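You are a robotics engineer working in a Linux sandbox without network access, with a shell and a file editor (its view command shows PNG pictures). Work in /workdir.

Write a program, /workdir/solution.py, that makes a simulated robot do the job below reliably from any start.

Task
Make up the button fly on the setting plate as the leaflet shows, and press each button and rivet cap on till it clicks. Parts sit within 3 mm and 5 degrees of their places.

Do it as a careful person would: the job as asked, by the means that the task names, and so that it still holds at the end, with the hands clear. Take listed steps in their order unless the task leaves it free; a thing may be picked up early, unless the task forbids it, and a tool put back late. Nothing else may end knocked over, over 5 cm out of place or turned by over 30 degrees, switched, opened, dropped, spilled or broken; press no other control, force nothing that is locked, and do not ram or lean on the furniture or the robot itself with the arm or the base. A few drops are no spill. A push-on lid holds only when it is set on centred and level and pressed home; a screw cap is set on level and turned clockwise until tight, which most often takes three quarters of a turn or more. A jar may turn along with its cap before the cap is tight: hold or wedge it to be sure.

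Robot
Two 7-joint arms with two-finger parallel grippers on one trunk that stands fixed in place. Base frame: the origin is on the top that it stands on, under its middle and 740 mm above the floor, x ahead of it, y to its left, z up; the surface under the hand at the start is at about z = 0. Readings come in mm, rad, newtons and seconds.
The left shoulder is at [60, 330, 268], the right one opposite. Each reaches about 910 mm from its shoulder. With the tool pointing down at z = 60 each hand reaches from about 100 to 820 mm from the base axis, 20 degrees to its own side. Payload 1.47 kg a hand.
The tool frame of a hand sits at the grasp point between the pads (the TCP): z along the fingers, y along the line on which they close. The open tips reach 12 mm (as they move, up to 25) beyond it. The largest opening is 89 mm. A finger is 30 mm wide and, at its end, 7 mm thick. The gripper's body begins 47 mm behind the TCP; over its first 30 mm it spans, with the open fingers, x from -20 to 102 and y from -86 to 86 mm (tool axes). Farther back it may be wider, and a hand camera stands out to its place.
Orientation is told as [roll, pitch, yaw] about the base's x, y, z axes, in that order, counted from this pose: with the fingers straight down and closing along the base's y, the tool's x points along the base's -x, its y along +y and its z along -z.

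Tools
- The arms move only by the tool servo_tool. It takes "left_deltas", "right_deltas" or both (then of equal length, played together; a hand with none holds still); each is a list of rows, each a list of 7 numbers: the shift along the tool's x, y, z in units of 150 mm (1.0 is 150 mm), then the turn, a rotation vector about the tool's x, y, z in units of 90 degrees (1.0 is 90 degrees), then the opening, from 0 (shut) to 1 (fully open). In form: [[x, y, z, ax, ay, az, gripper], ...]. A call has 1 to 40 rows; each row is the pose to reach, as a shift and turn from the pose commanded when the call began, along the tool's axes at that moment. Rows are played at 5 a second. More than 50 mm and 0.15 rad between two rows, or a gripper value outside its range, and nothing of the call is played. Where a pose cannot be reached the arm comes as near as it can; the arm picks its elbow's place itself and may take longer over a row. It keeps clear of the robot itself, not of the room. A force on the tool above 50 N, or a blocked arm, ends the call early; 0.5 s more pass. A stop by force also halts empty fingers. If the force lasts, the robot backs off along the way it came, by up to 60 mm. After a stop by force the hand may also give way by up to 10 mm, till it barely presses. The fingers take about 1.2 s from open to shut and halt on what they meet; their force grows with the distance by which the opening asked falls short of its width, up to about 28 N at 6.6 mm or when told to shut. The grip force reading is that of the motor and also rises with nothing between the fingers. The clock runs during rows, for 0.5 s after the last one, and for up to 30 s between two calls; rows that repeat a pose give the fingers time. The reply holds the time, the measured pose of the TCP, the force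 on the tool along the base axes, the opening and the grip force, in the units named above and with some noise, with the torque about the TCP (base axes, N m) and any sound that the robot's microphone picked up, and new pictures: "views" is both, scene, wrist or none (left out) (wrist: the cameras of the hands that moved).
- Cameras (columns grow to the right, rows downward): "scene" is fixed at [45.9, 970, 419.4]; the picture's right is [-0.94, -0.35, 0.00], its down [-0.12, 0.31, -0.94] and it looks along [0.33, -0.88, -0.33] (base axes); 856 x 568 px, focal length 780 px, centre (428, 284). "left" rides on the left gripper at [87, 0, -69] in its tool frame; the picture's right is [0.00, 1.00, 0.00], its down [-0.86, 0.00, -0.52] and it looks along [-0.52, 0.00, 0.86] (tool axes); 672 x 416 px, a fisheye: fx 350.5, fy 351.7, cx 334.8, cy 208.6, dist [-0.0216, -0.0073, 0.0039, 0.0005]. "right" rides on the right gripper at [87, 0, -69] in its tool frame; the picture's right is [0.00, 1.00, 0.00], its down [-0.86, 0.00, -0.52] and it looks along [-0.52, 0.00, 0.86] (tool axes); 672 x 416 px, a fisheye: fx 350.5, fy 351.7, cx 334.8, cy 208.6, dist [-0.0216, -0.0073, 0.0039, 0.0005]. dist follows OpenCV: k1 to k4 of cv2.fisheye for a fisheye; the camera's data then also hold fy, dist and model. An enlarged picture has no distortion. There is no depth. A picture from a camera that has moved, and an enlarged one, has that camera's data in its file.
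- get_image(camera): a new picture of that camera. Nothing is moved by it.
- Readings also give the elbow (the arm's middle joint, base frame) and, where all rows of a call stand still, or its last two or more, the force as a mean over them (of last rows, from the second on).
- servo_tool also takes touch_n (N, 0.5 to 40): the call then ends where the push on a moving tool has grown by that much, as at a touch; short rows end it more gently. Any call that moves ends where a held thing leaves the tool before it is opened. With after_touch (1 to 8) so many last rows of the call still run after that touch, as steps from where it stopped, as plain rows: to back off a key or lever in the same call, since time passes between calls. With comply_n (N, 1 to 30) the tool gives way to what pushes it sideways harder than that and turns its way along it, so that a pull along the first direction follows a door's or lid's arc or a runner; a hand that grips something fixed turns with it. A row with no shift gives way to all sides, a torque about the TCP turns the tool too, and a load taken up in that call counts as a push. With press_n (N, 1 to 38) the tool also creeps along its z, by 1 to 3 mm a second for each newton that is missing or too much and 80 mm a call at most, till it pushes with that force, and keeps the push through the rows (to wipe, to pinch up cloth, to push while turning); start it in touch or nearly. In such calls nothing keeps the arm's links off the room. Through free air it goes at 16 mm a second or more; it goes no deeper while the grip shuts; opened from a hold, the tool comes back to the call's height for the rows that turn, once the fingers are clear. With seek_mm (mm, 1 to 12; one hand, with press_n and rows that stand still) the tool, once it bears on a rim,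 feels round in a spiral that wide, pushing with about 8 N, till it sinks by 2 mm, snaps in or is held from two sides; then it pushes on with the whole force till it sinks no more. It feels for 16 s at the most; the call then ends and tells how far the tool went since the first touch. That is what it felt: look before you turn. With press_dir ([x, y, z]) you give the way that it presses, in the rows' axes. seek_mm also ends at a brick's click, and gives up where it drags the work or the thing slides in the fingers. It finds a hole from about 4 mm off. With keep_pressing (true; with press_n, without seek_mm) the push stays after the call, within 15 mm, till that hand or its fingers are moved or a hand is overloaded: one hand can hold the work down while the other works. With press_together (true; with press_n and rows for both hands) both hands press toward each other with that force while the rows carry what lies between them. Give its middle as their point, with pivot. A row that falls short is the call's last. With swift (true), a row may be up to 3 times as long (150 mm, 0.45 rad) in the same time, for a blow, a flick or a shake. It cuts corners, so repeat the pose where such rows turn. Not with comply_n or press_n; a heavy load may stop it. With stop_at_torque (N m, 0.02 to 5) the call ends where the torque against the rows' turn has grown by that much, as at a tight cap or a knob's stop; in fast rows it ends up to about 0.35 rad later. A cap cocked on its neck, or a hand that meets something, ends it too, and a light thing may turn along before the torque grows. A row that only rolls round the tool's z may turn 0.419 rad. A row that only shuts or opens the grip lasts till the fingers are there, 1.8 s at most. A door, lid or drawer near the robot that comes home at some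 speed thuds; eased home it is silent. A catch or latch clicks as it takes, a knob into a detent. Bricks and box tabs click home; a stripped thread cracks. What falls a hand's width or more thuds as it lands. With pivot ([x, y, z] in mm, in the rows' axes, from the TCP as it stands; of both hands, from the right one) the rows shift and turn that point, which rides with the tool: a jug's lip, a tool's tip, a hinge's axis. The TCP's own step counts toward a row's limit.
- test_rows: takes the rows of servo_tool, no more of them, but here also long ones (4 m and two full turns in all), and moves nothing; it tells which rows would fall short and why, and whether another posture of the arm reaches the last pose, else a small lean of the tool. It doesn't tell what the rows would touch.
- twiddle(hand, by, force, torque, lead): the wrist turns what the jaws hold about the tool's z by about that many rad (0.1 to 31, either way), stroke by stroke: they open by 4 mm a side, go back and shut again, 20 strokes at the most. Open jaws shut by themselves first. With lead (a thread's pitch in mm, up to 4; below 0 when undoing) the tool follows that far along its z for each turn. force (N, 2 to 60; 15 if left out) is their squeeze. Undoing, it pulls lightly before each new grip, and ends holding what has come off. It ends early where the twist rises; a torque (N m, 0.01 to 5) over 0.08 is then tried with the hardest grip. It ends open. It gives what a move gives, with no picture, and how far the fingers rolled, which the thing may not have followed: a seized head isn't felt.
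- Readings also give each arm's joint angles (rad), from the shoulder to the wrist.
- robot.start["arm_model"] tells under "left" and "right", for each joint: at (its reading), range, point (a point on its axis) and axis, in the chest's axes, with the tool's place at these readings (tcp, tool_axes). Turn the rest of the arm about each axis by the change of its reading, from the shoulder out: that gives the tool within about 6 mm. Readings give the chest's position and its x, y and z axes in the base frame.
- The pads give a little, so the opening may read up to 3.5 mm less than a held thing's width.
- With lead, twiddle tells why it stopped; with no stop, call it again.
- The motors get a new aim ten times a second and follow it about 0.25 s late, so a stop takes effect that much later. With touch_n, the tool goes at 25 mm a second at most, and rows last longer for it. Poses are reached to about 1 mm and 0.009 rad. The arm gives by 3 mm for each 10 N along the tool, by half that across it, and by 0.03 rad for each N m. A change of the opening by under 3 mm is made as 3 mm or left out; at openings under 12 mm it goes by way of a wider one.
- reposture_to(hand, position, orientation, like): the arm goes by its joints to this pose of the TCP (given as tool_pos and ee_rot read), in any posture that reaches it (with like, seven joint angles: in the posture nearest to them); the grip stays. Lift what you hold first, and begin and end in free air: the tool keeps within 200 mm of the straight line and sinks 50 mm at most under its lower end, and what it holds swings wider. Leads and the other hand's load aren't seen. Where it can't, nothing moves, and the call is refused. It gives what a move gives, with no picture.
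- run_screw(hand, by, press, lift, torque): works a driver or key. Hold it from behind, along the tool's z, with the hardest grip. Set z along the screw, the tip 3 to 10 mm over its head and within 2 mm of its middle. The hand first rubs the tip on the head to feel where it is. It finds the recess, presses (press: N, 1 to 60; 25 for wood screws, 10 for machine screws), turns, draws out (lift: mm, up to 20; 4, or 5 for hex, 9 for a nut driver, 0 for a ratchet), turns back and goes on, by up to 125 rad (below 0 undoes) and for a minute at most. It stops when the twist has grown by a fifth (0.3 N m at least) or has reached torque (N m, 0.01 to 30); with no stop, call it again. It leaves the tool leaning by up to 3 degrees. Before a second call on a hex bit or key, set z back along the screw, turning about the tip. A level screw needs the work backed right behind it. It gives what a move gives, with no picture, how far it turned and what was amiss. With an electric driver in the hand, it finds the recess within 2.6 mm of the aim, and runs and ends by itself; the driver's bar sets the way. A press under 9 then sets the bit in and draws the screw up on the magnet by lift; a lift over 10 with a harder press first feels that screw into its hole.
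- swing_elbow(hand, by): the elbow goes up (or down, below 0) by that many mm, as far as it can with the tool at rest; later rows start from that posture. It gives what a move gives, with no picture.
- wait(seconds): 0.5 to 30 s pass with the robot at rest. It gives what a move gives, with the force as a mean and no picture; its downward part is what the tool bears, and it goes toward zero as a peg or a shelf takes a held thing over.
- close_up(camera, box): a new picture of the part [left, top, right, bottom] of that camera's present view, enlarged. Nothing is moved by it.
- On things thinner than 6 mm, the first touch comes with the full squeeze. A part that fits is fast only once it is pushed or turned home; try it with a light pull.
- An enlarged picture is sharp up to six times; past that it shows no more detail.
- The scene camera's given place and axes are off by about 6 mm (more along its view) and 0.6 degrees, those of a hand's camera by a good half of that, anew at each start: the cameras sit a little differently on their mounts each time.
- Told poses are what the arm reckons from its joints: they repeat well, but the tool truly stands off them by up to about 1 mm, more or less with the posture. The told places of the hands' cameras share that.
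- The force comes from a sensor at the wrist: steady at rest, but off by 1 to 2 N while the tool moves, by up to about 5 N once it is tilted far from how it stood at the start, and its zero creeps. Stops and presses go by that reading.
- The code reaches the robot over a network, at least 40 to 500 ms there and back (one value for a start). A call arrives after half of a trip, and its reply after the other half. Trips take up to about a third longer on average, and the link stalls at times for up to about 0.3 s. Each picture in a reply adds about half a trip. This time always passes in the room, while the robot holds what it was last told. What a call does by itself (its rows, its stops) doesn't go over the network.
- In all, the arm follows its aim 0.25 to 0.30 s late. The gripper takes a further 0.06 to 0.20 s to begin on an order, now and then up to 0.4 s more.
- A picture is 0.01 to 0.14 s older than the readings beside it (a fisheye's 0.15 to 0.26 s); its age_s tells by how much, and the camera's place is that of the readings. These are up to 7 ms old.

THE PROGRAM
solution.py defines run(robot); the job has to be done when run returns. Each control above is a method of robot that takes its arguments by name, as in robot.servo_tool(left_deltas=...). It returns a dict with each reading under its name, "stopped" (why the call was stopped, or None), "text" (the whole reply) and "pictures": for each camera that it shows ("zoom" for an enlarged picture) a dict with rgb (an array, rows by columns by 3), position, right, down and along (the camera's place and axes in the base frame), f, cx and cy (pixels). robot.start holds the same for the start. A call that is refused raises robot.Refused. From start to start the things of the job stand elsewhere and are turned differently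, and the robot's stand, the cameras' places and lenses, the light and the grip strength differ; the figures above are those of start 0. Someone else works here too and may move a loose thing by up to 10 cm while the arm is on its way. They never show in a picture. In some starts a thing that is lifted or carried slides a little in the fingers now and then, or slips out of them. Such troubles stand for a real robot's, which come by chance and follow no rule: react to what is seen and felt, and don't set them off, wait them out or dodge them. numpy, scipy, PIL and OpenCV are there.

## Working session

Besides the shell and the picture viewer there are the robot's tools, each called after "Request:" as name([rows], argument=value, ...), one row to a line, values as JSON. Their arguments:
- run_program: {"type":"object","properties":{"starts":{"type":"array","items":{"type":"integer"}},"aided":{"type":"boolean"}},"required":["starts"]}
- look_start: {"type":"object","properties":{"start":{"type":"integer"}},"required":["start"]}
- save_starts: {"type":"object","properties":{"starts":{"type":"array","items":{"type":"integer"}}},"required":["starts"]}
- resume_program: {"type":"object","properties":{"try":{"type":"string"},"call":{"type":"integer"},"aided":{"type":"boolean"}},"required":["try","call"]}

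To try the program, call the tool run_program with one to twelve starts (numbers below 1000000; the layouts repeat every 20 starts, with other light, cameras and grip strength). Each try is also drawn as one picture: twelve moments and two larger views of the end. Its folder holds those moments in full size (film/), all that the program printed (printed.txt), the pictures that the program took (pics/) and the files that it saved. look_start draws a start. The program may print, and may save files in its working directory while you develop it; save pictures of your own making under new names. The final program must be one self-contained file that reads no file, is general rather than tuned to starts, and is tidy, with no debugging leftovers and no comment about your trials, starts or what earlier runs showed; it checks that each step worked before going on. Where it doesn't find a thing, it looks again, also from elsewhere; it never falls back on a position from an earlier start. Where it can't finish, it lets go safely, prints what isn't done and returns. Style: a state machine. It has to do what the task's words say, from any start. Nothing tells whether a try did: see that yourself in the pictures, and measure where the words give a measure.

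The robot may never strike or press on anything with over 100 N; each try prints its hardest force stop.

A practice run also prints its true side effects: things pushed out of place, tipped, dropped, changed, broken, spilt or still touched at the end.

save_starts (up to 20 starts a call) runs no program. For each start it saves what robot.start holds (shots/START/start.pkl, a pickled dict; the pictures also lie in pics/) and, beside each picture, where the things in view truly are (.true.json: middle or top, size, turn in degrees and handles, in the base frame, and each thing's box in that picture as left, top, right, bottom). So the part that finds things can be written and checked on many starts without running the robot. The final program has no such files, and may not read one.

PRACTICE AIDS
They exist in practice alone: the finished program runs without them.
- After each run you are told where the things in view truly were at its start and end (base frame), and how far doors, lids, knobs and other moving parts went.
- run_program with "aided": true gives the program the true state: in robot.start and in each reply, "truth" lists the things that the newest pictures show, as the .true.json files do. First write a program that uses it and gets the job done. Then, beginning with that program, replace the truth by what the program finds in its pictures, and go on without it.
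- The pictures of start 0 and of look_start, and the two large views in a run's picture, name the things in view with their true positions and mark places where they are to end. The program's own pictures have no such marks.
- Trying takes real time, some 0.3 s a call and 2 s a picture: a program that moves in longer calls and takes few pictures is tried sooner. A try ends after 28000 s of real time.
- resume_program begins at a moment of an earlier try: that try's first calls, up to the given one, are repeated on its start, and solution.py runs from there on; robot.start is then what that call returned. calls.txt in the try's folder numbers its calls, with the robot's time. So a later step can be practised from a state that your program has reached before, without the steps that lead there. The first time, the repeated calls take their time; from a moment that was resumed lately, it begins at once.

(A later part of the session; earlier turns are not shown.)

Request:
run_program(starts=[25,28,36,29,26,31,35,40,41,43,58,59], aided=true)

```text
start 25: the program ran to its end; ended at 708 s after 494 calls; force stops 0; side effects: none; picture: runs/012_start25/film.png
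truly, at the start (base frame, mm): button tack middle [195.0, -55.0, 15.0], turned -90.0 degrees; button tack middle [207.0, -90.0, 15.0], turned -90.0 degrees; button tack middle [363.0, -189.0, 15.0], turned 151.0 degrees; button tack middle [55.0, -221.0, 6.0], turned 58.0 degrees; button tack middle [143.0, -134.0, 6.0], turned -34.0 degrees; rivet post middle [305.0, -105.0, 16.0], turned 171.0 degrees; rivet post middle [361.0, -68.0, 16.0], turned 51.0 degrees; denim fly piece middle [350.0, 323.0, 25.0], turned -90.0 degrees; leather patch middle [410.0, -90.0, 23.0], turned 0.0 degrees; jeans button middle [260.0, -50.0, 14.0], turned -90.0 degrees; jeans button middle [246.0, -243.0, 5.0], turned -111.0 degrees; jeans button middle [331.0, -144.0, 14.0], turned 144.0 degrees; jeans button middle [400.0, -135.0, 14.0], turned -108.0 degrees; jeans button middle [322.0, -221.0, 14.0], turned 149.0 degrees; rivet cap middle [411.0, -221.0, 13.0], turned -85.0 degrees; rivet cap middle [422.0, -172.0, 13.0], turned -128.0 degrees
truly, at the end (base frame, mm): button tack middle [315.0, 104.0, 25.0], turned -54.0 degrees; button tack middle [315.0, 142.0, 25.0], turned -30.0 degrees; button tack middle [315.0, 180.0, 25.0], turned -109.0 degrees; button tack middle [55.0, -221.0, 6.0], turned 58.0 degrees; button tack middle [314.0, 66.0, 25.0], turned 26.0 degrees; rivet post middle [305.0, -105.0, 16.0], turned 171.0 degrees; rivet post middle [361.0, -68.0, 16.0], turned 51.0 degrees; denim fly piece middle [350.0, 323.0, 25.0], turned -90.0 degrees; leather patch middle [410.0, -90.0, 23.0], turned 0.0 degrees; jeans button middle [260.0, -50.0, 14.0], turned -90.0 degrees; jeans button middle [246.0, -243.0, 5.0], turned -111.0 degrees; jeans button middle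 [331.0, -144.0, 14.0], turned 144.0 degrees; jeans button middle [400.0, -135.0, 14.0], turned -108.0 degrees; jeans button middle [322.0, -221.0, 14.0], turned 149.0 degrees; rivet cap middle [411.0, -221.0, 13.0], turned -85.0 degrees; rivet cap middle [422.0, -172.0, 13.0], turned -128.0 degrees
study: no camera can be brought to see that place
study: no camera can be brought to see that place
study: no camera can be brought to see that place
study: no camera can be brought to see that place
study: no camera can be brought to see that place
study: no camera can be brought to see that place
study: no camera can be brought to see that place
study: no camera can be brought to see that place
study: no camera can be brought to see that place
study: no camera can be brought to see that place
study: no camera can be brought to see that place
study: no camera can be brought to see that place
study: no camera can be brought to see that place
study: no camera can be brought to see that place
Not fitted: 1 x tack, 2 x rivet post, 1 x denim, 1 x leather patch, 5 x button, 2 x rivet cap
clock 708 real 1223 views 232

start 28: the program ran to its end; ended at 1007 s after 694 calls; force stops 0; side effects: none; picture: runs/012_start28/film.png
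truly, at the start (base frame, mm): button tack middle [195.0, -105.0, 15.0], turned -90.0 degrees; button tack middle [207.0, -140.0, 15.0], turned -90.0 degrees; button tack middle [364.0, -202.0, 15.0], turned -90.0 degrees; button tack middle [218.0, -316.0, 6.0], turned -98.0 degrees; rivet post middle [421.0, -65.0, 16.0], turned 108.0 degrees; rivet post middle [454.0, -149.0, 16.0], turned 25.0 degrees; denim fly piece middle [349.0, 273.0, 25.0], turned -90.0 degrees; leather patch middle [410.0, -140.0, 23.0], turned 0.0 degrees; jeans button middle [260.0, -100.0, 14.0], turned -90.0 degrees; jeans button middle [301.0, -139.0, 14.0], turned -131.0 degrees; jeans button middle [149.0, -132.0, 5.0], turned -53.0 degrees; jeans button middle [439.0, -224.0, 14.0], turned -111.0 degrees; jeans button middle [300.0, -84.0, 14.0], turned 36.0 degrees; rivet cap middle [166.0, -72.0, 13.0], turned -82.0 degrees; rivet cap middle [357.0, -292.0, 4.0], turned 112.0 degrees; button fly leaflet middle [587.0, 84.0, 133.0], turned -91.0 degrees
truly, at the end (base frame, mm): button tack middle [58.0, -225.0, 6.0], turned -61.0 degrees; denim fly piece middle [349.0, 273.0, 25.0], turned -90.0 degrees; leather patch middle [410.0, -140.0, 23.0], turned 0.0 degrees; jeans button middle [260.0, -100.0, 14.0], turned -90.0 degrees; jeans button middle [301.0, -139.0, 14.0], turned -131.0 degrees; jeans button middle [149.0, -132.0, 5.0], turned -53.0 degrees; jeans button middle [439.0, -224.0, 14.0], turned -111.0 degrees; jeans button middle [300.0, -84.0, 14.0], turned 36.0 degrees; rivet cap middle [166.0, -72.0, 13.0], turned -82.0 degrees; rivet cap middle [357.0, -292.0, 4.0], turned 112.0 degrees; small blue jeans middle [349.0, 584.0, 30.0], its own corners (two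 of the hem, then the upper outer ends) [[342.0, 595.0, 2.0], [265.0, 587.0, 6.0], [246.0, 530.0, 16.0], [343.0, 643.0, 61.0]], the middle of its top edge [352.0, 572.0, 37.0], 22% lying open
study: no camera can be brought to see that place
approach: the tack is no longer where it was
search: no tack is to be found
search: no tack is to be found
study: the tack is no longer where it was
study: no camera can be brought to see that place
study: no camera can be brought to see that place
study: no camera can be brought to see that place
study: no camera can be brought to see that place
study: no camera can be brought to see that place
study: no camera can be brought to see that place
study: no camera can be brought to see that place
study: no camera can be brought to see that place
study: no camera can be brought to see that place
Not fitted: 1 x tack, 2 x rivet post, 1 x denim, 1 x leather patch, 5 x button, 2 x rivet cap
clock 1007 real 1599 views 349

start 36: the program ran to its end; ended at 2076 s after 1140 calls; force stops 0; side effects: none; picture: runs/012_start36/film.png
truly, at the start (base frame, mm): button tack middle [245.0, -55.0, 15.0], turned -90.0 degrees; button tack middle [257.0, -90.0, 15.0], turned -90.0 degrees; button tack middle [353.0, -67.0, 15.0], turned -98.0 degrees; button tack middle [290.0, -272.0, 6.0], turned 83.0 degrees; button tack middle [178.0, -328.0, 6.0], turned 50.0 degrees; rivet post middle [411.0, -90.0, 16.0], turned 96.0 degrees; rivet post middle [509.0, -37.0, 16.0], turned 29.0 degrees; denim fly piece middle [399.0, 323.0, 25.0], turned -90.0 degrees; leather patch middle [460.0, -90.0, 23.0], turned 0.0 degrees; jeans button middle [310.0, -50.0, 14.0], turned -90.0 degrees; jeans button middle [368.0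, -186.0, 14.0], turned -70.0 degrees; jeans button middle [359.0, -132.0, 14.0], turned 171.0 degrees; jeans button middle [488.0, -129.0, 14.0], turned -61.0 degrees; jeans button middle [472.0, -183.0, 14.0], turned 7.0 degrees; rivet cap middle [398.0, -234.0, 6.0], turned 0.0 degrees; rivet cap middle [423.0, -154.0, 13.0], turned -132.0 degrees
truly, at the end (base frame, mm): button tack middle [365.0, 180.0, 25.0], turned -20.0 degrees; button tack middle [365.0, 142.0, 25.0], turned -50.0 degrees; button tack middle [365.0, 104.0, 25.0], turned -40.0 degrees; button tack middle [365.0, 66.0, 25.0], turned 55.0 degrees; button tack middle [178.0, -328.0, 6.0], turned 50.0 degrees; rivet post middle [411.0, -90.0, 16.0], turned 96.0 degrees; rivet post middle [509.0, -37.0, 16.0], turned 29.0 degrees; denim fly piece middle [399.0, 323.0, 25.0], turned -90.0 degrees; leather patch middle [460.0, -90.0, 23.0], turned 0.0 degrees; jeans button middle [310.0, -50.0, 14.0], turned -90.0 degrees; jeans button middle [368.0, -186.0, 14.0], turned -70.0 degrees; jeans button middle [359.0, -132.0, 14.0], turned 171.0 degrees; jeans button middle [488.0, -129.0, 14.0], turned -61.0 degrees; jeans button middle [472.0, -183.0, 14.0], turned 7.0 degrees; rivet cap middle [398.0, -234.0, 6.0], turned 0.0 degrees; rivet cap middle [423.0, -154.0, 13.0], turned -132.0 degrees
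pick: the fingers read 0.0 mm on the tack
lower: the tack stops 1.7 mm above its seat
approach: reposture_to was refused: it found no way there; nothing moved
approach: the tack is no longer where it was
approach: reposture_to was refused: it found no way there; nothing moved
approach: reposture_to was refused: it found no way there; nothing moved
approach: reposture_to was refused: it found no way there; nothing moved
approach: reposture_to was refused: it found no way there; nothing moved
pick: the left hand fell short
search: no tack is to be found
approach: reposture_to was refused: it found no way there; nothing moved
pick: the left hand fell short
approach: the tack is no longer where it was
pick: the left hand fell short
approach: reposture_to was refused: it found no way there; nothing moved
approach: reposture_to was refused: it found no way there; nothing moved
Not fitted: 1 x tack, 2 x rivet post, 1 x denim, 1 x leather patch, 5 x button, 2 x rivet cap
clock 2076 real 2690 views 517

start 29: the program ran to its end; ended at 985 s after 483 calls; force stops 0; side effects: none; picture: runs/012_start29/film.png
truly, at the start (base frame, mm): button tack middle [245.0, -55.0, 15.0], turned -90.0 degrees; button tack middle [257.0, -90.0, 15.0], turned -90.0 degrees; button tack middle [469.0, -197.0, 15.0], turned -6.0 degrees; button tack middle [281.0, -265.0, 6.0], turned 58.0 degrees; button tack middle [174.0, -182.0, 6.0], turned -147.0 degrees; rivet post middle [521.0, 217.0, 7.0], turned -114.0 degrees; rivet post middle [472.0, 0.0, 16.0], turned 42.0 degrees; denim fly piece middle [399.0, 323.0, 25.0], turned -90.0 degrees; leather patch middle [460.0, -90.0, 23.0], turned 0.0 degrees; jeans button middle [310.0, -50.0, 14.0], turned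 -90.0 degrees; jeans button middle [370.0, -165.0, 14.0], turned -151.0 degrees; jeans button middle [376.0, -225.0, 14.0], turned -52.0 degrees; jeans button middle [199.0, -79.0, 7.0], turned 48.0 degrees; jeans button middle [302.0, -148.0, 14.0], turned -119.0 degrees; rivet cap middle [349.0, -26.0, 13.0], turned -168.0 degrees; rivet cap middle [479.0, -142.0, 13.0], turned 28.0 degrees
truly, at the end (base frame, mm): rivet post middle [278.0, 180.0, 26.0], turned -130.0 degrees; denim fly piece middle [319.0, 104.0, 23.0], turned -90.0 degrees; leather patch middle [299.0, 181.0, 26.0], turned 90.0 degrees; jeans button middle [365.0, 180.0, 30.0], turned -100.0 degrees; jeans button middle [365.0, 104.0, 30.0], turned -100.0 degrees; jeans button middle [365.0, 67.0, 30.0], turned -4.0 degrees; jeans button middle [366.0, 28.0, 30.0], turned 114.0 degrees; jeans button middle [365.0, 142.0, 30.0], turned -60.0 degrees; rivet cap middle [278.0, 180.0, 32.0], turned 171.0 degrees; rivet cap middle [320.0, 180.0, 32.0], turned 48.0 degrees; small blue jeans middle [399.0, 634.0, 30.0], its own corners (two of the hem, then the upper outer ends) [[392.0, 645.0, 2.0], [315.0, 637.0, 6.0], [296.0, 580.0, 16.0], [393.0, 693.0, 61.0]], the middle of its top edge [402.0, 622.0, 37.0], 22% lying open
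lower: the tack stops 1.9 mm above its seat
pick: the fingers met something beside the rivet cap
The button fly is made up.
clock 984 real 1557 views 111

start 26: the program ran to its end; ended at 849 s after 482 calls; force stops 0; side effects: none; picture: runs/012_start26/film.png
truly, at the start (base frame, mm): button tack middle [195.0, -5.0, 15.0], turned -90.0 degrees; button tack middle [207.0, -40.0, 15.0], turned -90.0 degrees; button tack middle [269.0, -174.0, 15.0], turned 10.0 degrees; button tack middle [123.0, -160.0, 6.0], turned 92.0 degrees; rivet post middle [458.0, 195.0, 16.0], turned 109.0 degrees; rivet post middle [474.0, 13.0, 3.0], turned -103.0 degrees; denim fly piece middle [350.0, 373.0, 25.0], turned -90.0 degrees; leather patch middle [410.0, -40.0, 23.0], turned 0.0 degrees; jeans button middle [260.0, 0.0, 14.0], turned -90.0 degrees; jeans button middle [353.0, -68.0, 14.0], turned 52.0 degrees; jeans button middle [372.0, -111.0, 14.0], turned -98.0 degrees; jeans button middle [424.0, -129.0, 14.0], turned 79.0 degrees; jeans button middle [452.0, -87.0, 14.0], turned -135.0 degrees; rivet cap middle [152.0, -68.0, 4.0], turned -105.0 degrees; rivet cap middle [385.0, -184.0, 6.0], turned -180.0 degrees; button fly leaflet middle [590.0, 144.0, 133.0], turned -92.0 degrees
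truly, at the end (base frame, mm): button tack middle [315.0, 154.0, 25.0], turned -70.0 degrees; button tack middle [315.0, 192.0, 25.0], turned -90.0 degrees; button tack middle [316.0, 230.0, 25.0], turned 0.0 degrees; button tack middle [315.0, 78.0, 25.0], turned 170.0 degrees; button tack middle [315.0, 117.0, 25.0], turned 91.0 degrees; rivet post middle [228.0, 230.0, 26.0], turned 11.0 degrees; denim fly piece middle [269.0, 153.0, 23.0], turned -90.0 degrees; leather patch middle [249.0, 231.0, 26.0], turned 90.0 degrees; jeans button middle [316.0, 230.0, 30.0], turned -51.0 degrees; jeans button middle [315.0, 78.0, 30.0], turned 51.0 degrees; jeans button middle [315.0, 117.0, 30.0], turned -108.0 degrees; jeans button middle [315.0, 154.0, 30.0], turned 88.0 degrees; jeans button middle [315.0, 192.0, 30.0], turned -134.0 degrees; rivet cap middle [270.0, 230.0, 32.0], turned -135.0 degrees; rivet cap middle [228.0, 230.0, 32.0], turned -75.0 degrees; small blue jeans middle [349.0, 684.0, 30.0], its own corners (two of the hem, then the upper outer ends) [[342.0, 695.0, 2.0], [266.0, 687.0, 6.0], [246.0, 630.0, 16.0], [343.0, 743.0, 61.0]], the middle of its top edge [352.0, 671.0, 37.0], 22% lying open
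The button fly is made up.
clock 849 real 1442 views 122

start 31: the program ran to its end; ended at 779 s after 436 calls; force stops 0; side effects: none; picture: runs/012_start31/film.png
truly, at the start (base frame, mm): button tack middle [245.0, -55.0, 15.0], turned -90.0 degrees; button tack middle [257.0, -90.0, 15.0], turned -90.0 degrees; button tack middle [333.0, -135.0, 15.0], turned -32.0 degrees; button tack middle [270.0, -312.0, 6.0], turned -154.0 degrees; button tack middle [273.0, -345.0, 6.0], turned 67.0 degrees; rivet post middle [419.0, 204.0, 16.0], turned -62.0 degrees; rivet post middle [450.0, 111.0, 16.0], turned -28.0 degrees; denim fly piece middle [400.0, 323.0, 25.0], turned -90.0 degrees; leather patch middle [460.0, -90.0, 23.0], turned 0.0 degrees; jeans button middle [310.0, -50.0, 14.0], turned -90.0 degrees; jeans button middle [433.0, -170.0, 14.0], turned 150.0 degrees; jeans button middle [491.0, -214.0, 14.0], turned 45.0 degrees; jeans button middle [395.0, -212.0, 14.0], turned 106.0 degrees; jeans button middle [517.0, -130.0, 7.0], turned 132.0 degrees; rivet cap middle [519.0, -170.0, 6.0], turned -87.0 degrees; rivet cap middle [437.0, -242.0, 4.0], turned 85.0 degrees
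truly, at the end (base frame, mm): button tack middle [365.0, 141.0, 25.0], turned -34.0 degrees; button tack middle [365.0, 104.0, 25.0], turned -41.0 degrees; button tack middle [366.0, 179.0, 25.0], turned -34.0 degrees; button tack middle [365.0, 66.0, 25.0], turned -50.0 degrees; button tack middle [365.0, 28.0, 25.0], turned 160.0 degrees; rivet post middle [320.0, 180.0, 26.0], turned 2.0 degrees; denim fly piece middle [320.0, 103.0, 23.0], turned -90.0 degrees; leather patch middle [299.0, 180.0, 26.0], turned 90.0 degrees; jeans button middle [366.0, 179.0, 30.0], turned -110.0 degrees; jeans button middle [365.0, 141.0, 30.0], turned 100.0 degrees; jeans button middle [491.0, -214.0, 14.0], turned 45.0 degrees; jeans button middle [395.0, -212.0, 14.0], turned 106.0 degrees; jeans button middle [517.0, -130.0, 7.0], turned 132.0 degrees; rivet cap middle [519.0, -170.0, 6.0], turned -87.0 degrees; rivet cap middle [437.0, -242.0, 4.0], turned 85.0 degrees; steel setting plate middle [325.0, 105.0, 15.0], turned -90.0 degrees
inspect: a tack has left its recess
lower: the tack stops 4.0 mm above its seat
approach: no free way for the left arm
approach: no free way for the left arm
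study: there is no way to a viewpoint
search: no button is to be found
search: no button is to be found
search: no button is to be found
search: no button is to be found
search: no button is to be found
search: no button is to be found
search: no button is to be found
search: no button is to be found
search: no button is to be found
search: no button is to be found
search: no button is to be found
Not fitted: 3 x button, 2 x rivet cap
clock 779 real 1310 views 129

start 35: the program ran to its end; ended at 2349 s after 1279 calls; force stops 1, the hardest at 68 N; side effects: none; picture: runs/012_start35/film.png
truly, at the start (base frame, mm): button tack middle [245.0, -55.0, 15.0], turned -90.0 degrees; button tack middle [257.0, -90.0, 15.0], turned -90.0 degrees; button tack middle [224.0, 27.0, 15.0], turned -111.0 degrees; button tack middle [278.0, -238.0, 8.0], turned -25.0 degrees; button tack middle [104.0, -178.0, 6.0], turned 13.0 degrees; rivet post middle [474.0, 37.0, 16.0], turned -13.0 degrees; rivet post middle [481.0, 162.0, 16.0], turned -175.0 degrees; denim fly piece middle [400.0, 323.0, 25.0], turned -90.0 degrees; leather patch middle [460.0, -90.0, 23.0], turned 0.0 degrees; jeans button middle [310.0, -50.0, 14.0], turned -90.0 degrees; jeans button middle [216.0, -104.0, 14.0], turned -76.0 degrees; jeans button middle [502.0, -135.0, 14.0], turned -51.0 degrees; jeans button middle [400.0, -197.0, 14.0], turned 94.0 degrees; jeans button middle [315.0, -238.0, 6.0], turned -141.0 degrees; rivet cap middle [422.0, -129.0, 13.0], turned -52.0 degrees; rivet cap middle [357.0, -215.0, 13.0], turned -161.0 degrees
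truly, at the end (base frame, mm): rivet post middle [278.0, 180.0, 26.0], turned -146.0 degrees; denim fly piece middle [215.0, -10.0, 16.0], turned -149.0 degrees; leather patch middle [268.0, 47.0, 28.0], turned 32.0 degrees; jeans button middle [302.0, -9.0, 33.0], turned 179.0 degrees; jeans button middle [270.0, -28.0, 29.0], turned -59.0 degrees; jeans button middle [238.0, -48.0, 24.0], turned -130.0 degrees; jeans button middle [204.0, -67.0, 19.0], turned 39.0 degrees; jeans button middle [172.0, -87.0, 14.0], turned -85.0 degrees; rivet cap middle [280.0, 30.0, 35.0], turned -57.0 degrees; rivet cap middle [319.0, 180.0, 25.0], turned -130.0 degrees; small blue jeans middle [399.0, 634.0, 30.0], its own corners (two of the hem, then the upper outer ends) [[392.0, 645.0, 2.0], [316.0, 637.0, 6.0], [296.0, 580.0, 16.0], [393.0, 693.0, 61.0]], the middle of its top edge [402.0, 621.0, 37.0], 22% lying open
press_on_top: stopped in row 11 (right hand): the force on the tool passed its limit at 68 N (the readings are from after the stop); the commanded pose is now the measured one
lower: the rivet cap stops 6.0 mm above its seat
approach: the rivet cap is no longer where it was
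approach: the rivet post is no longer where it was
study: the rivet cap is no longer where it was
study: the rivet cap is no longer where it was
study: the rivet cap is no longer where it was
press_on_top: the rivet cap did not click
pick: the fingers read 0.0 mm on the rivet cap
pick: the fingers read 0.0 mm on the rivet cap
approach: the rivet cap is no longer where it was
approach: the rivet cap is no longer where it was
Not fitted: 2 x rivet cap
clock 2349 real 3705 views 589

start 40: the program ran to its end; ended at 1018 s after 536 calls; force stops 1, the hardest at 50 N; side effects: none; picture: runs/012_start40/film.png
truly, at the start (base frame, mm): button tack middle [195.0, -5.0, 15.0], turned -90.0 degrees; button tack middle [207.0, -40.0, 15.0], turned -90.0 degrees; button tack middle [175.0, 51.0, 15.0], turned 143.0 degrees; button tack middle [160.0, -254.0, 6.0], turned -168.0 degrees; button tack middle [119.0, -88.0, 6.0], turned -116.0 degrees; rivet post middle [442.0, 215.0, 16.0], turned -3.0 degrees; rivet post middle [410.0, 66.0, 16.0], turned 9.0 degrees; denim fly piece middle [349.0, 373.0, 25.0], turned -90.0 degrees; leather patch middle [410.0, -40.0, 23.0], turned 0.0 degrees; jeans button middle [260.0, 0.0, 14.0], turned -90.0 degrees; jeans button middle [296.0, -165.0, 14.0], turned -21.0 degrees; jeans button middle [286.0, -44.0, 14.0], turned -25.0 degrees; jeans button middle [368.0, -146.0, 14.0], turned -168.0 degrees; jeans button middle [334.0, -89.0, 14.0], turned -128.0 degrees; rivet cap middle [172.0, 108.0, 13.0], turned 134.0 degrees; rivet cap middle [174.0, -35.0, 13.0], turned 4.0 degrees
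truly, at the end (base frame, mm): button tack middle [314.0, 192.0, 25.0], turned -50.0 degrees; button tack middle [315.0, 154.0, 25.0], turned -72.0 degrees; button tack middle [315.0, 116.0, 25.0], turned 153.0 degrees; button tack middle [315.0, 78.0, 25.0], turned -177.0 degrees; rivet post middle [228.0, 230.0, 26.0], turned -2.0 degrees; rivet post middle [270.0, 230.0, 26.0], turned 17.0 degrees; denim fly piece middle [269.0, 153.0, 23.0], turned -91.0 degrees; leather patch middle [248.0, 230.0, 26.0], turned 89.0 degrees; jeans button middle [315.0, 230.0, 30.0], turned -50.0 degrees; jeans button middle [315.0, 78.0, 30.0], turned -21.0 degrees; jeans button middle [315.0, 154.0, 30.0], turned -56.0 degrees; jeans button middle [315.0, 116.0, 30.0], turned -168.0 degrees; jeans button middle [314.0, 192.0, 30.0], turned -158.0 degrees; rivet cap middle [228.0, 230.0, 32.0], turned 165.0 degrees; rivet cap middle [270.0, 230.0, 32.0], turned 44.0 degrees; small blue jeans middle [348.0, 684.0, 30.0], its own corners (two of the hem, then the upper outer ends) [[342.0, 695.0, 2.0], [265.0, 687.0, 6.0], [246.0, 630.0, 16.0], [343.0, 743.0, 61.0]], the middle of its top edge [352.0, 672.0, 37.0], 22% lying open
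calibrate: stopped in row 15 (left hand): the force on the tool passed its limit at 50 N (the readings are from after the stop); the commanded pose is now the measured one
pick: the left hand fell short
pick: the left hand fell short
pick: the left hand fell short
pick: the left hand fell short
pick: the left hand fell short
pick: the left hand fell short
The button fly is made up.
clock 1018 real 1687 views 150

start 41: the program ran to its end; ended at 650 s after 377 calls; force stops 0; side effects: none; picture: runs/012_start41/film.png
truly, at the start (base frame, mm): button tack middle [245.0, -55.0, 15.0], turned -90.0 degrees; button tack middle [257.0, -90.0, 15.0], turned -90.0 degrees; button tack middle [508.0, -137.0, 15.0], turned 1.0 degrees; button tack middle [275.0, -261.0, 6.0], turned 11.0 degrees; button tack middle [252.0, -228.0, 15.0], turned -134.0 degrees; rivet post middle [405.0, -35.0, 16.0], turned -56.0 degrees; rivet post middle [498.0, -7.0, 16.0], turned -24.0 degrees; denim fly piece middle [399.0, 323.0, 25.0], turned -90.0 degrees; leather patch middle [460.0, -90.0, 23.0], turned 0.0 degrees; jeans button middle [310.0, -50.0, 14.0], turned -90.0 degrees; jeans button middle [325.0, -88.0, 14.0], turned -90.0 degrees; jeans button middle [351.0, -135.0, 14.0], turned 104.0 degrees; jeans button middle [213.0, 29.0, 14.0], turned -95.0 degrees; jeans button middle [310.0, -228.0, 14.0], turned -114.0 degrees; rivet cap middle [473.0, -242.0, 4.0], turned -116.0 degrees; rivet cap middle [390.0, -243.0, 4.0], turned 91.0 degrees
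truly, at the end (base frame, mm): button tack middle [366.0, 142.0, 25.0], turned -79.0 degrees; button tack middle [365.0, 104.0, 25.0], turned -80.0 degrees; button tack middle [365.0, 180.0, 25.0], turned 12.0 degrees; button tack middle [365.0, 66.0, 25.0], turned -143.0 degrees; rivet post middle [320.0, 180.0, 26.0], turned -55.0 degrees; rivet post middle [278.0, 180.0, 26.0], turned -22.0 degrees; denim fly piece middle [319.0, 103.0, 23.0], turned -90.0 degrees; leather patch middle [299.0, 180.0, 26.0], turned 90.0 degrees; jeans button middle [365.0, 104.0, 30.0], turned -60.0 degrees; jeans button middle [366.0, 142.0, 30.0], turned -41.0 degrees; jeans button middle [365.0, 66.0, 30.0], turned 154.0 degrees; jeans button middle [365.0, 180.0, 30.0], turned -65.0 degrees; jeans button middle [365.0, 28.0, 30.0], turned -65.0 degrees; rivet cap middle [278.0, 180.0, 32.0], turned -56.0 degrees; rivet cap middle [320.0, 180.0, 33.0], turned 152.0 degrees; small blue jeans middle [399.0, 634.0, 30.0], its own corners (two of the hem, then the upper outer ends) [[392.0, 645.0, 2.0], [315.0, 637.0, 6.0], [296.0, 580.0, 16.0], [393.0, 693.0, 61.0]], the middle of its top edge [402.0, 622.0, 37.0], 22% lying open
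The button fly is made up.
clock 650 real 1068 views 89

start 43: the program ran to its end; ended at 1338 s after 808 calls; force stops 0; side effects: none; picture: runs/012_start43/film.png
truly, at the start (base frame, mm): button tack middle [195.0, -55.0, 15.0], turned -90.0 degrees; button tack middle [207.0, -90.0, 15.0], turned -90.0 degrees; button tack middle [327.0, -147.0, 15.0], turned -96.0 degrees; button tack middle [91.0, -191.0, 6.0], turned 144.0 degrees; button tack middle [216.0, -198.0, 15.0], turned -105.0 degrees; rivet post middle [381.0, 98.0, 16.0], turned 129.0 degrees; rivet post middle [433.0, -2.0, 16.0], turned 14.0 degrees; denim fly piece middle [349.0, 323.0, 25.0], turned -90.0 degrees; leather patch middle [410.0, -90.0, 23.0], turned 0.0 degrees; jeans button middle [260.0, -50.0, 14.0], turned -90.0 degrees; jeans button middle [437.0, -151.0, 14.0], turned 28.0 degrees; jeans button middle [175.0, -94.0, 14.0], turned 165.0 degrees; jeans button middle [269.0, -125.0, 14.0], turned -170.0 degrees; jeans button middle [413.0, -217.0, 14.0], turned 44.0 degrees; rivet cap middle [297.0, -93.0, 13.0], turned 48.0 degrees; rivet cap middle [365.0, -137.0, 13.0], turned 143.0 degrees
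truly, at the end (base frame, mm): button tack middle [316.0, 66.0, 25.0], turned -88.0 degrees; button tack middle [316.0, 104.0, 25.0], turned -37.0 degrees; button tack middle [316.0, 142.0, 25.0], turned -108.0 degrees; button tack middle [315.0, 180.0, 25.0], turned -85.0 degrees; rivet post middle [270.0, 180.0, 26.0], turned 146.0 degrees; rivet post middle [228.0, 180.0, 26.0], turned 78.0 degrees; denim fly piece middle [270.0, 103.0, 23.0], turned -90.0 degrees; leather patch middle [249.0, 179.0, 26.0], turned 89.0 degrees; jeans button middle [315.0, 180.0, 30.0], turned -49.0 degrees; jeans button middle [316.0, 142.0, 30.0], turned 60.0 degrees; jeans button middle [315.0, 28.0, 30.0], turned 135.0 degrees; jeans button middle [316.0, 66.0, 30.0], turned 161.0 degrees; jeans button middle [316.0, 104.0, 30.0], turned 56.0 degrees; rivet cap middle [270.0, 180.0, 32.0], turned 76.0 degrees; rivet cap middle [228.0, 180.0, 32.0], turned -166.0 degrees; small blue jeans middle [349.0, 634.0, 30.0], its own corners (two of the hem, then the upper outer ends) [[342.0, 645.0, 2.0], [265.0, 637.0, 6.0], [246.0, 580.0, 16.0], [343.0, 693.0, 61.0]], the middle of its top edge [352.0, 622.0, 37.0], 22% lying open
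lower: the tack stops 3.8 mm above its seat
lower: the tack stops 3.5 mm above its seat
pick: stopped in row 5 (left hand): the held thing left the tool; the commanded pose is now the measured one
pick: stopped in row 6 (left hand): the held thing left the tool; the commanded pose is now the measured one
carry: stopped (right hand): the held thing left the tool; the commanded pose is now the measured one
The button fly is made up.
clock 1338 real 2177 views 254

start 58: the program ran to its end; ended at 1069 s after 531 calls; force stops 0; side effects: none; picture: runs/012_start58/film.png
truly, at the start (base frame, mm): button tack middle [245.0, -55.0, 15.0], turned -90.0 degrees; button tack middle [257.0, -90.0, 15.0], turned -90.0 degrees; button tack middle [413.0, -189.0, 15.0], turned 171.0 degrees; button tack middle [219.0, -141.0, 15.0], turned -18.0 degrees; button tack middle [193.0, -298.0, 6.0], turned -119.0 degrees; rivet post middle [443.0, 197.0, 16.0], turned -2.0 degrees; rivet post middle [458.0, 102.0, 16.0], turned -44.0 degrees; denim fly piece middle [399.0, 323.0, 25.0], turned -90.0 degrees; leather patch middle [460.0, -90.0, 23.0], turned 0.0 degrees; jeans button middle [310.0, -50.0, 14.0], turned -90.0 degrees; jeans button middle [355.0, -58.0, 14.0], turned 73.0 degrees; jeans button middle [297.0, -241.0, 5.0], turned 128.0 degrees; jeans button middle [198.0, -73.0, 5.0], turned 88.0 degrees; jeans button middle [260.0, -131.0, 14.0], turned 104.0 degrees; rivet cap middle [494.0, -161.0, 13.0], turned -121.0 degrees; rivet cap middle [514.0, -115.0, 6.0], turned 91.0 degrees
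truly, at the end (base frame, mm): button tack middle [365.0, 181.0, 25.0], turned -140.0 degrees; button tack middle [365.0, 105.0, 25.0], turned -132.0 degrees; button tack middle [365.0, 143.0, 25.0], turned 169.0 degrees; button tack middle [366.0, 67.0, 25.0], turned -10.0 degrees; button tack middle [366.0, 29.0, 25.0], turned -43.0 degrees; rivet post middle [278.0, 180.0, 26.0], turned 11.0 degrees; rivet post middle [320.0, 181.0, 26.0], turned -14.0 degrees; denim fly piece middle [321.0, 104.0, 23.0], turned -90.0 degrees; leather patch middle [299.0, 181.0, 26.0], turned 90.0 degrees; jeans button middle [365.0, 143.0, 30.0], turned -41.0 degrees; jeans button middle [365.0, 181.0, 30.0], turned 33.0 degrees; jeans button middle [366.0, 29.0, 30.0], turned 88.0 degrees; jeans button middle [366.0, 67.0, 30.0], turned 138.0 degrees; jeans button middle [365.0, 105.0, 30.0], turned 93.0 degrees; rivet cap middle [320.0, 181.0, 32.0], turned -151.0 degrees; rivet cap middle [278.0, 180.0, 32.0], turned 61.0 degrees
approach: reposture_to was refused: it found no way there; nothing moved
pick: the left hand fell short
The button fly is made up.
clock 1069 real 1656 views 153

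start 59: the program ran to its end; ended at 802 s after 467 calls; force stops 0; side effects: none; picture: runs/012_start59/film.png
truly, at the start (base frame, mm): button tack middle [195.0, -5.0, 15.0], turned -90.0 degrees; button tack middle [207.0, -40.0, 15.0], turned -90.0 degrees; button tack middle [148.0, -65.0, 6.0], turned -26.0 degrees; button tack middle [66.0, -102.0, 6.0], turned -69.0 degrees; button tack middle [134.0, -132.0, 6.0], turned -75.0 degrees; rivet post middle [451.0, 177.0, 16.0], turned 4.0 degrees; rivet post middle [326.0, 19.0, 16.0], turned 119.0 degrees; denim fly piece middle [350.0, 373.0, 25.0], turned -90.0 degrees; leather patch middle [410.0, -40.0, 23.0], turned 0.0 degrees; jeans button middle [260.0, 0.0, 14.0], turned -90.0 degrees; jeans button middle [396.0, -192.0, 7.0], turned 10.0 degrees; jeans button middle [435.0, -135.0, 14.0], turned 136.0 degrees; jeans button middle [545.0, -114.0, 5.0], turned 69.0 degrees; jeans button middle [379.0, -85.0, 14.0], turned 167.0 degrees; rivet cap middle [325.0, -140.0, 13.0], turned 85.0 degrees; rivet cap middle [272.0, -158.0, 13.0], turned -9.0 degrees
truly, at the end (base frame, mm): button tack middle [315.0, 192.0, 25.0], turned -59.0 degrees; button tack middle [316.0, 230.0, 25.0], turned -41.0 degrees; button tack middle [315.0, 116.0, 25.0], turned 13.0 degrees; button tack middle [314.0, 78.0, 25.0], turned -10.0 degrees; button tack middle [315.0, 154.0, 25.0], turned -76.0 degrees; rivet post middle [270.0, 231.0, 26.0], turned 9.0 degrees; rivet post middle [228.0, 231.0, 26.0], turned 112.0 degrees; denim fly piece middle [269.0, 154.0, 23.0], turned -91.0 degrees; leather patch middle [249.0, 232.0, 26.0], turned -91.0 degrees; jeans button middle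 [316.0, 230.0, 30.0], turned -51.0 degrees; jeans button middle [314.0, 78.0, 30.0], turned 86.0 degrees; jeans button middle [315.0, 192.0, 30.0], turned 147.0 degrees; jeans button middle [315.0, 116.0, 30.0], turned 109.0 degrees; jeans button middle [315.0, 154.0, 30.0], turned 166.0 degrees; rivet cap middle [270.0, 231.0, 32.0], turned 138.0 degrees; rivet cap middle [228.0, 231.0, 32.0], turned -41.0 degrees
The button fly is made up.
clock 802 real 1387 views 110
```

```bash
cd /workdir/runs; grep -n -B9 -A10 "SETBACK calibrate" 012_start40/log.txt | cut -c1-230; echo; grep -n -B34 -A8 "SETBACK press_on_top stopped" 012_start35/log.txt | cut -c1-230
```

```text
22-  41.5         #23 repost right [286.7  164.9  151.94] rot [0.0, 0.157, 0.261] F [-0.1, -0.2, -0.1] w 0.0  q [ 1.04  0.4   0.06  1.73  0.1   1.12 -2.35] dq 0.06
23-  42.8         #24 wait right [286.1  165.   151.84] rot [0.0, 0.157, 0.26] F [0.1, -0.1, -0.1] w 0.0 
24-  42.8      BA [-1.17 -1.23  7.28 -1.57 -0.53 -0.56  1.3  -6.37 -2.52] rms 0.147 max 0.79 n 111
25-  42.8      find_plate [right [. [339.   79.7 394.6] z[ 0.24  -0.001 -0.971] [ 0.9  -0.03  0.17  1.64 -0.21  1.42  1.09] 0.0]] -> True (0.5s)
26-  42.8 CALIBRATE real 47
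27-  47.0         #26 repost right [ 527.2  -302.    397.94] rot [-0.096, -0.038, -0.759] F [-0.2, -0.1, -0.1] w 0.0  q [ 1.17  0.08 -1.11  1.5  -0.02  1.65 -2.33] dq 0.10
28-  49.6         #27 repost left [237.1  98.6  74.4] rot [-0.002, -0.002, -0.002] F [0.1, 0.2, 0.0] w 0.0  q [ 0.92 -0.31 -0.01  2.86 -0.    0.59 -2.22] dq 0.01
29-  49.6           aim [236.91  99.65  40.74] [0.0, 0.0, 0.0]
30-  53.3         #28 servo_ left [237.5  98.5  45.8] rot [0.002, 0.002, 0.002] F [-0.1, -0.3, 1.1] w 0.0 stopped in row 15 (left hand): the force on the tool passed its limit at 50 N (the readings are from after the
31:  53.3   SETBACK calibrate stopped in row 15 (left hand): the force on the tool passed its limit at 50 N (the readings are from after the stop); the commanded pose is now the measured one
32-  53.3 RECOVER real 55
33-  54.6         #29 wait right [ 527.1  -302.1   398.04] rot [-0.096, -0.038, -0.759] F [-0.3, -0.1, -0.1] w 0.0 
34-  56.0         #30 wait left [237.5  98.5  45.8] rot [0.002, 0.002, 0.002] F [-0.5, -0.3, 1.2] w 0.0 
35-  58.5         #31 servo_ left [236.7  99.4  75.3] rot [0.0, 0.0, 0.002] F [-0.1, 0.1, -0.5] w 0.0 
36-  58.5 SURVEY real 63
37-  60.4         #32 servo_ right [ 526.7  -302.8   398.04] rot [-0.096, -0.038, -0.759] F [-0.3, 0.0, 0.1] w 0.0 
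38-  61.4         #33 servo_ left [236.6  99.5  75.1] rot [0.002, 0.002, 0.002] F [0.0, 0.0, -0.5] w 0.0 
39-  64.1         #34 repost left [499.3 487.8 399. ] rot [0.091, -0.051, 1.288] F [0.3, -0.3, -0.4] w 0.0  q [ 0.8   0.08 -1.15  1.5  -0.02  1.65 -2.21] dq 0.07
40-  69.0         #35 repost right [338.1   78.3  402.44] rot [0.0, 0.241, -3.138] F [0.1, -0.1, 0.0] w 0.0  q [ 1.41 -0.03 -0.33  1.62 -0.22  1.44  1.09] dq 0.34
41-  70.2         #36 wait right [338.2   78.2  402.44] rot [0.0, 0.241, -3.136] F [0.0, -0.2, 0.0] w 0.0 

715- 799.9 LOWER real 1260
716- 799.9           aim [320.18 179.83  75.13] [-0.0, 0.0, 2.618]
717- 802.2         #389 servo_ right [320.1  179.8   75.14] rot [0.002, 0.002, 2.616] F [0.9, 1.0, -0.6] w 12.2 
718- 802.2           aim [320.18 179.83  71.13] [-0.0, 0.0, 2.618]
719- 803.5         #390 servo_ right [320.2  179.8   70.44] rot [0.002, 0.002, 2.616] F [0.9, 0.9, -0.3] w 12.2 
720- 803.5           aim [320.18 179.83  67.13] [-0.0, 0.0, 2.618]
721- 804.8         #391 servo_ right [320.3  179.7   67.44] rot [-0.007, -0.002, 2.618] F [0.9, 1.0, -0.2] w 12.2 
722- 804.8           aim [320.18 179.83  52.63] [-0.0, 0.0, 2.618]
723- 809.7         #392 servo_ right [320.9  180.3   56.04] rot [0.0, 0.002, 2.616] F [0.8, 1.1, 0.9] w 12.2 stopped in row 20 (right hand): the force on the tool changed by as much as was asked; the commanded pose now 
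724- 809.7 PRESS real 1275
725- 809.7           aim [320.9  180.3   53.94] [0.0, 0.002, 2.616]
726- 811.6         #393 servo_ right [320.7  180.5   55.74] rot [-0.002, 0.002, 2.616] F [1.3, 1.0, 2.9] w 12.2 
727- 811.6           aim [321.82 180.3   50.34] [0.004, 0.002, 2.616]
728- 813.7         #394 servo_ right [321.5  181.4   55.84] rot [0.005, -0.002, 2.618] F [0.5, -0.1, 8.1] w 12.2 
729- 813.7           aim [321.69 178.19  42.94] [-0.002, 0.01, 2.616]
730- 816.7         #395 servo_ right [321.9  182.1   55.14] rot [-0.01, 0.007, 2.619] F [-1.0, -1.8, 17.4] w 12.2 
731- 816.7           aim [320.35 174.58  36.91] [0.011, 0.005, 2.616]
732- 819.6         #396 servo_ right [321.8  180.9   52.84] rot [-0.014, 0.003, 2.621] F [0.0, 0.9, 21.5] w 12.2 
733- 819.6           aim [318.93 171.94  29.13] [0.034, 0.005, 2.616]
734- 822.7         #397 servo_ right [322.1  181.2   52.54] rot [0.005, 0.0, 2.62] F [-0.4, 0.3, 31.2] w 12.2 
735- 822.7           aim [320.9  180.3   52.84] [0.0, 0.002, 2.616]
736- 825.4         #398 servo_ right [320.4  180.3   53.44] rot [0.002, 0.002, 2.622] F [1.2, 0.8, 0.9] w 12.2 
737- 826.8         #399 servo_ right [320.2  180.5   52.84] rot [0.002, 0.0, 2.622] F [0.5, 0.9, 0.4] w 20.1 
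738- 828.5         #400 servo_ right [320.2  179.7   75.94] rot [0.002, 0.0, 2.622] F [0.9, 1.0, -0.8] w 20.1 
739- 828.5 PRESS_ON_TOP real 1361
740- 830.0         #401 servo_ right [320.3  179.8   75.74] rot [0.002, 0.0, 2.622] F [0.9, 0.9, -0.8] w 0.0 
741- 830.0           aim [320.14 179.78  58.24] [0.0, 0.0, 2.619]
742- 835.0         #402 servo_ right [319.7  180.5   60.54] rot [0.002, 0.0, 2.622] F [0.7, 1.1, 0.5] w 0.0 stopped in row 20 (right hand): the force on the tool changed by as much as was asked; the commanded pose now 
743- 835.0           aim [319.7  180.5   58.44] [0.002, 0.0, 2.622]
744- 836.9         #403 servo_ right [319.9  180.4   60.24] rot [0.0, 0.0, 2.622] F [0.8, 0.8, 2.6] w 0.0 
745- 836.9           aim [319.62 181.02  54.84] [0.006, -0.0, 2.622]
746- 839.0         #404 servo_ right [320.3  181.5   59.94] rot [-0.003, 0.001, 2.62] F [0.9, 0.1, 7.1] w 0.0 
747- 839.0           aim [318.66 179.54  46.29] [0.021, -0.002, 2.622]
748- 842.2         #405 servo_ right [322.   182.3   60.84] rot [0.004, 0.002, 2.618] F [1.0, -0.4, 3.0] w 0.0 stopped in row 11 (right hand): the force on the tool passed its limit at 68 N (the readings are from after th
749: 842.2   SETBACK press_on_top stopped in row 11 (right hand): the force on the tool passed its limit at 68 N (the readings are from after the stop); the commanded pose is now the measured one
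750- 842.2 RECOVER real 1398
751- 843.6         #406 wait right [322.1  182.5   60.94] rot [0.002, 0.0, 2.618] F [1.0, -0.6, 3.0] w 0.0 
752- 845.0         #407 wait left [500.78 487.62 398.44] rot [-0.042, 0.094, -1.171] F [-0.6, 0.1, -0.4] w 27.7 
753- 846.7         #408 servo_ right [321.2  182.6   73.24] rot [0.002, 0.0, 2.62] F [1.1, 0.9, -0.5] w 0.0  heard: snap
754- 846.7 INSPECT real 1423
755- 846.7 SEARCH real 1423
756- 848.4         #409 repost right [340.7  172.2  230.74] rot [-0.002, 0.071, 2.88] F [1.1, 1.0, -0.5] w 0.0  q [ 1.05  0.34  0.04  1.6  -0.09  1.19  1.39] dq 0.04
757- 849.8         #410 wait right [340.2  171.8  230.04] rot [0.002, 0.072, 2.88] F [0.8, 1.0, -0.7] w 0.0 
```

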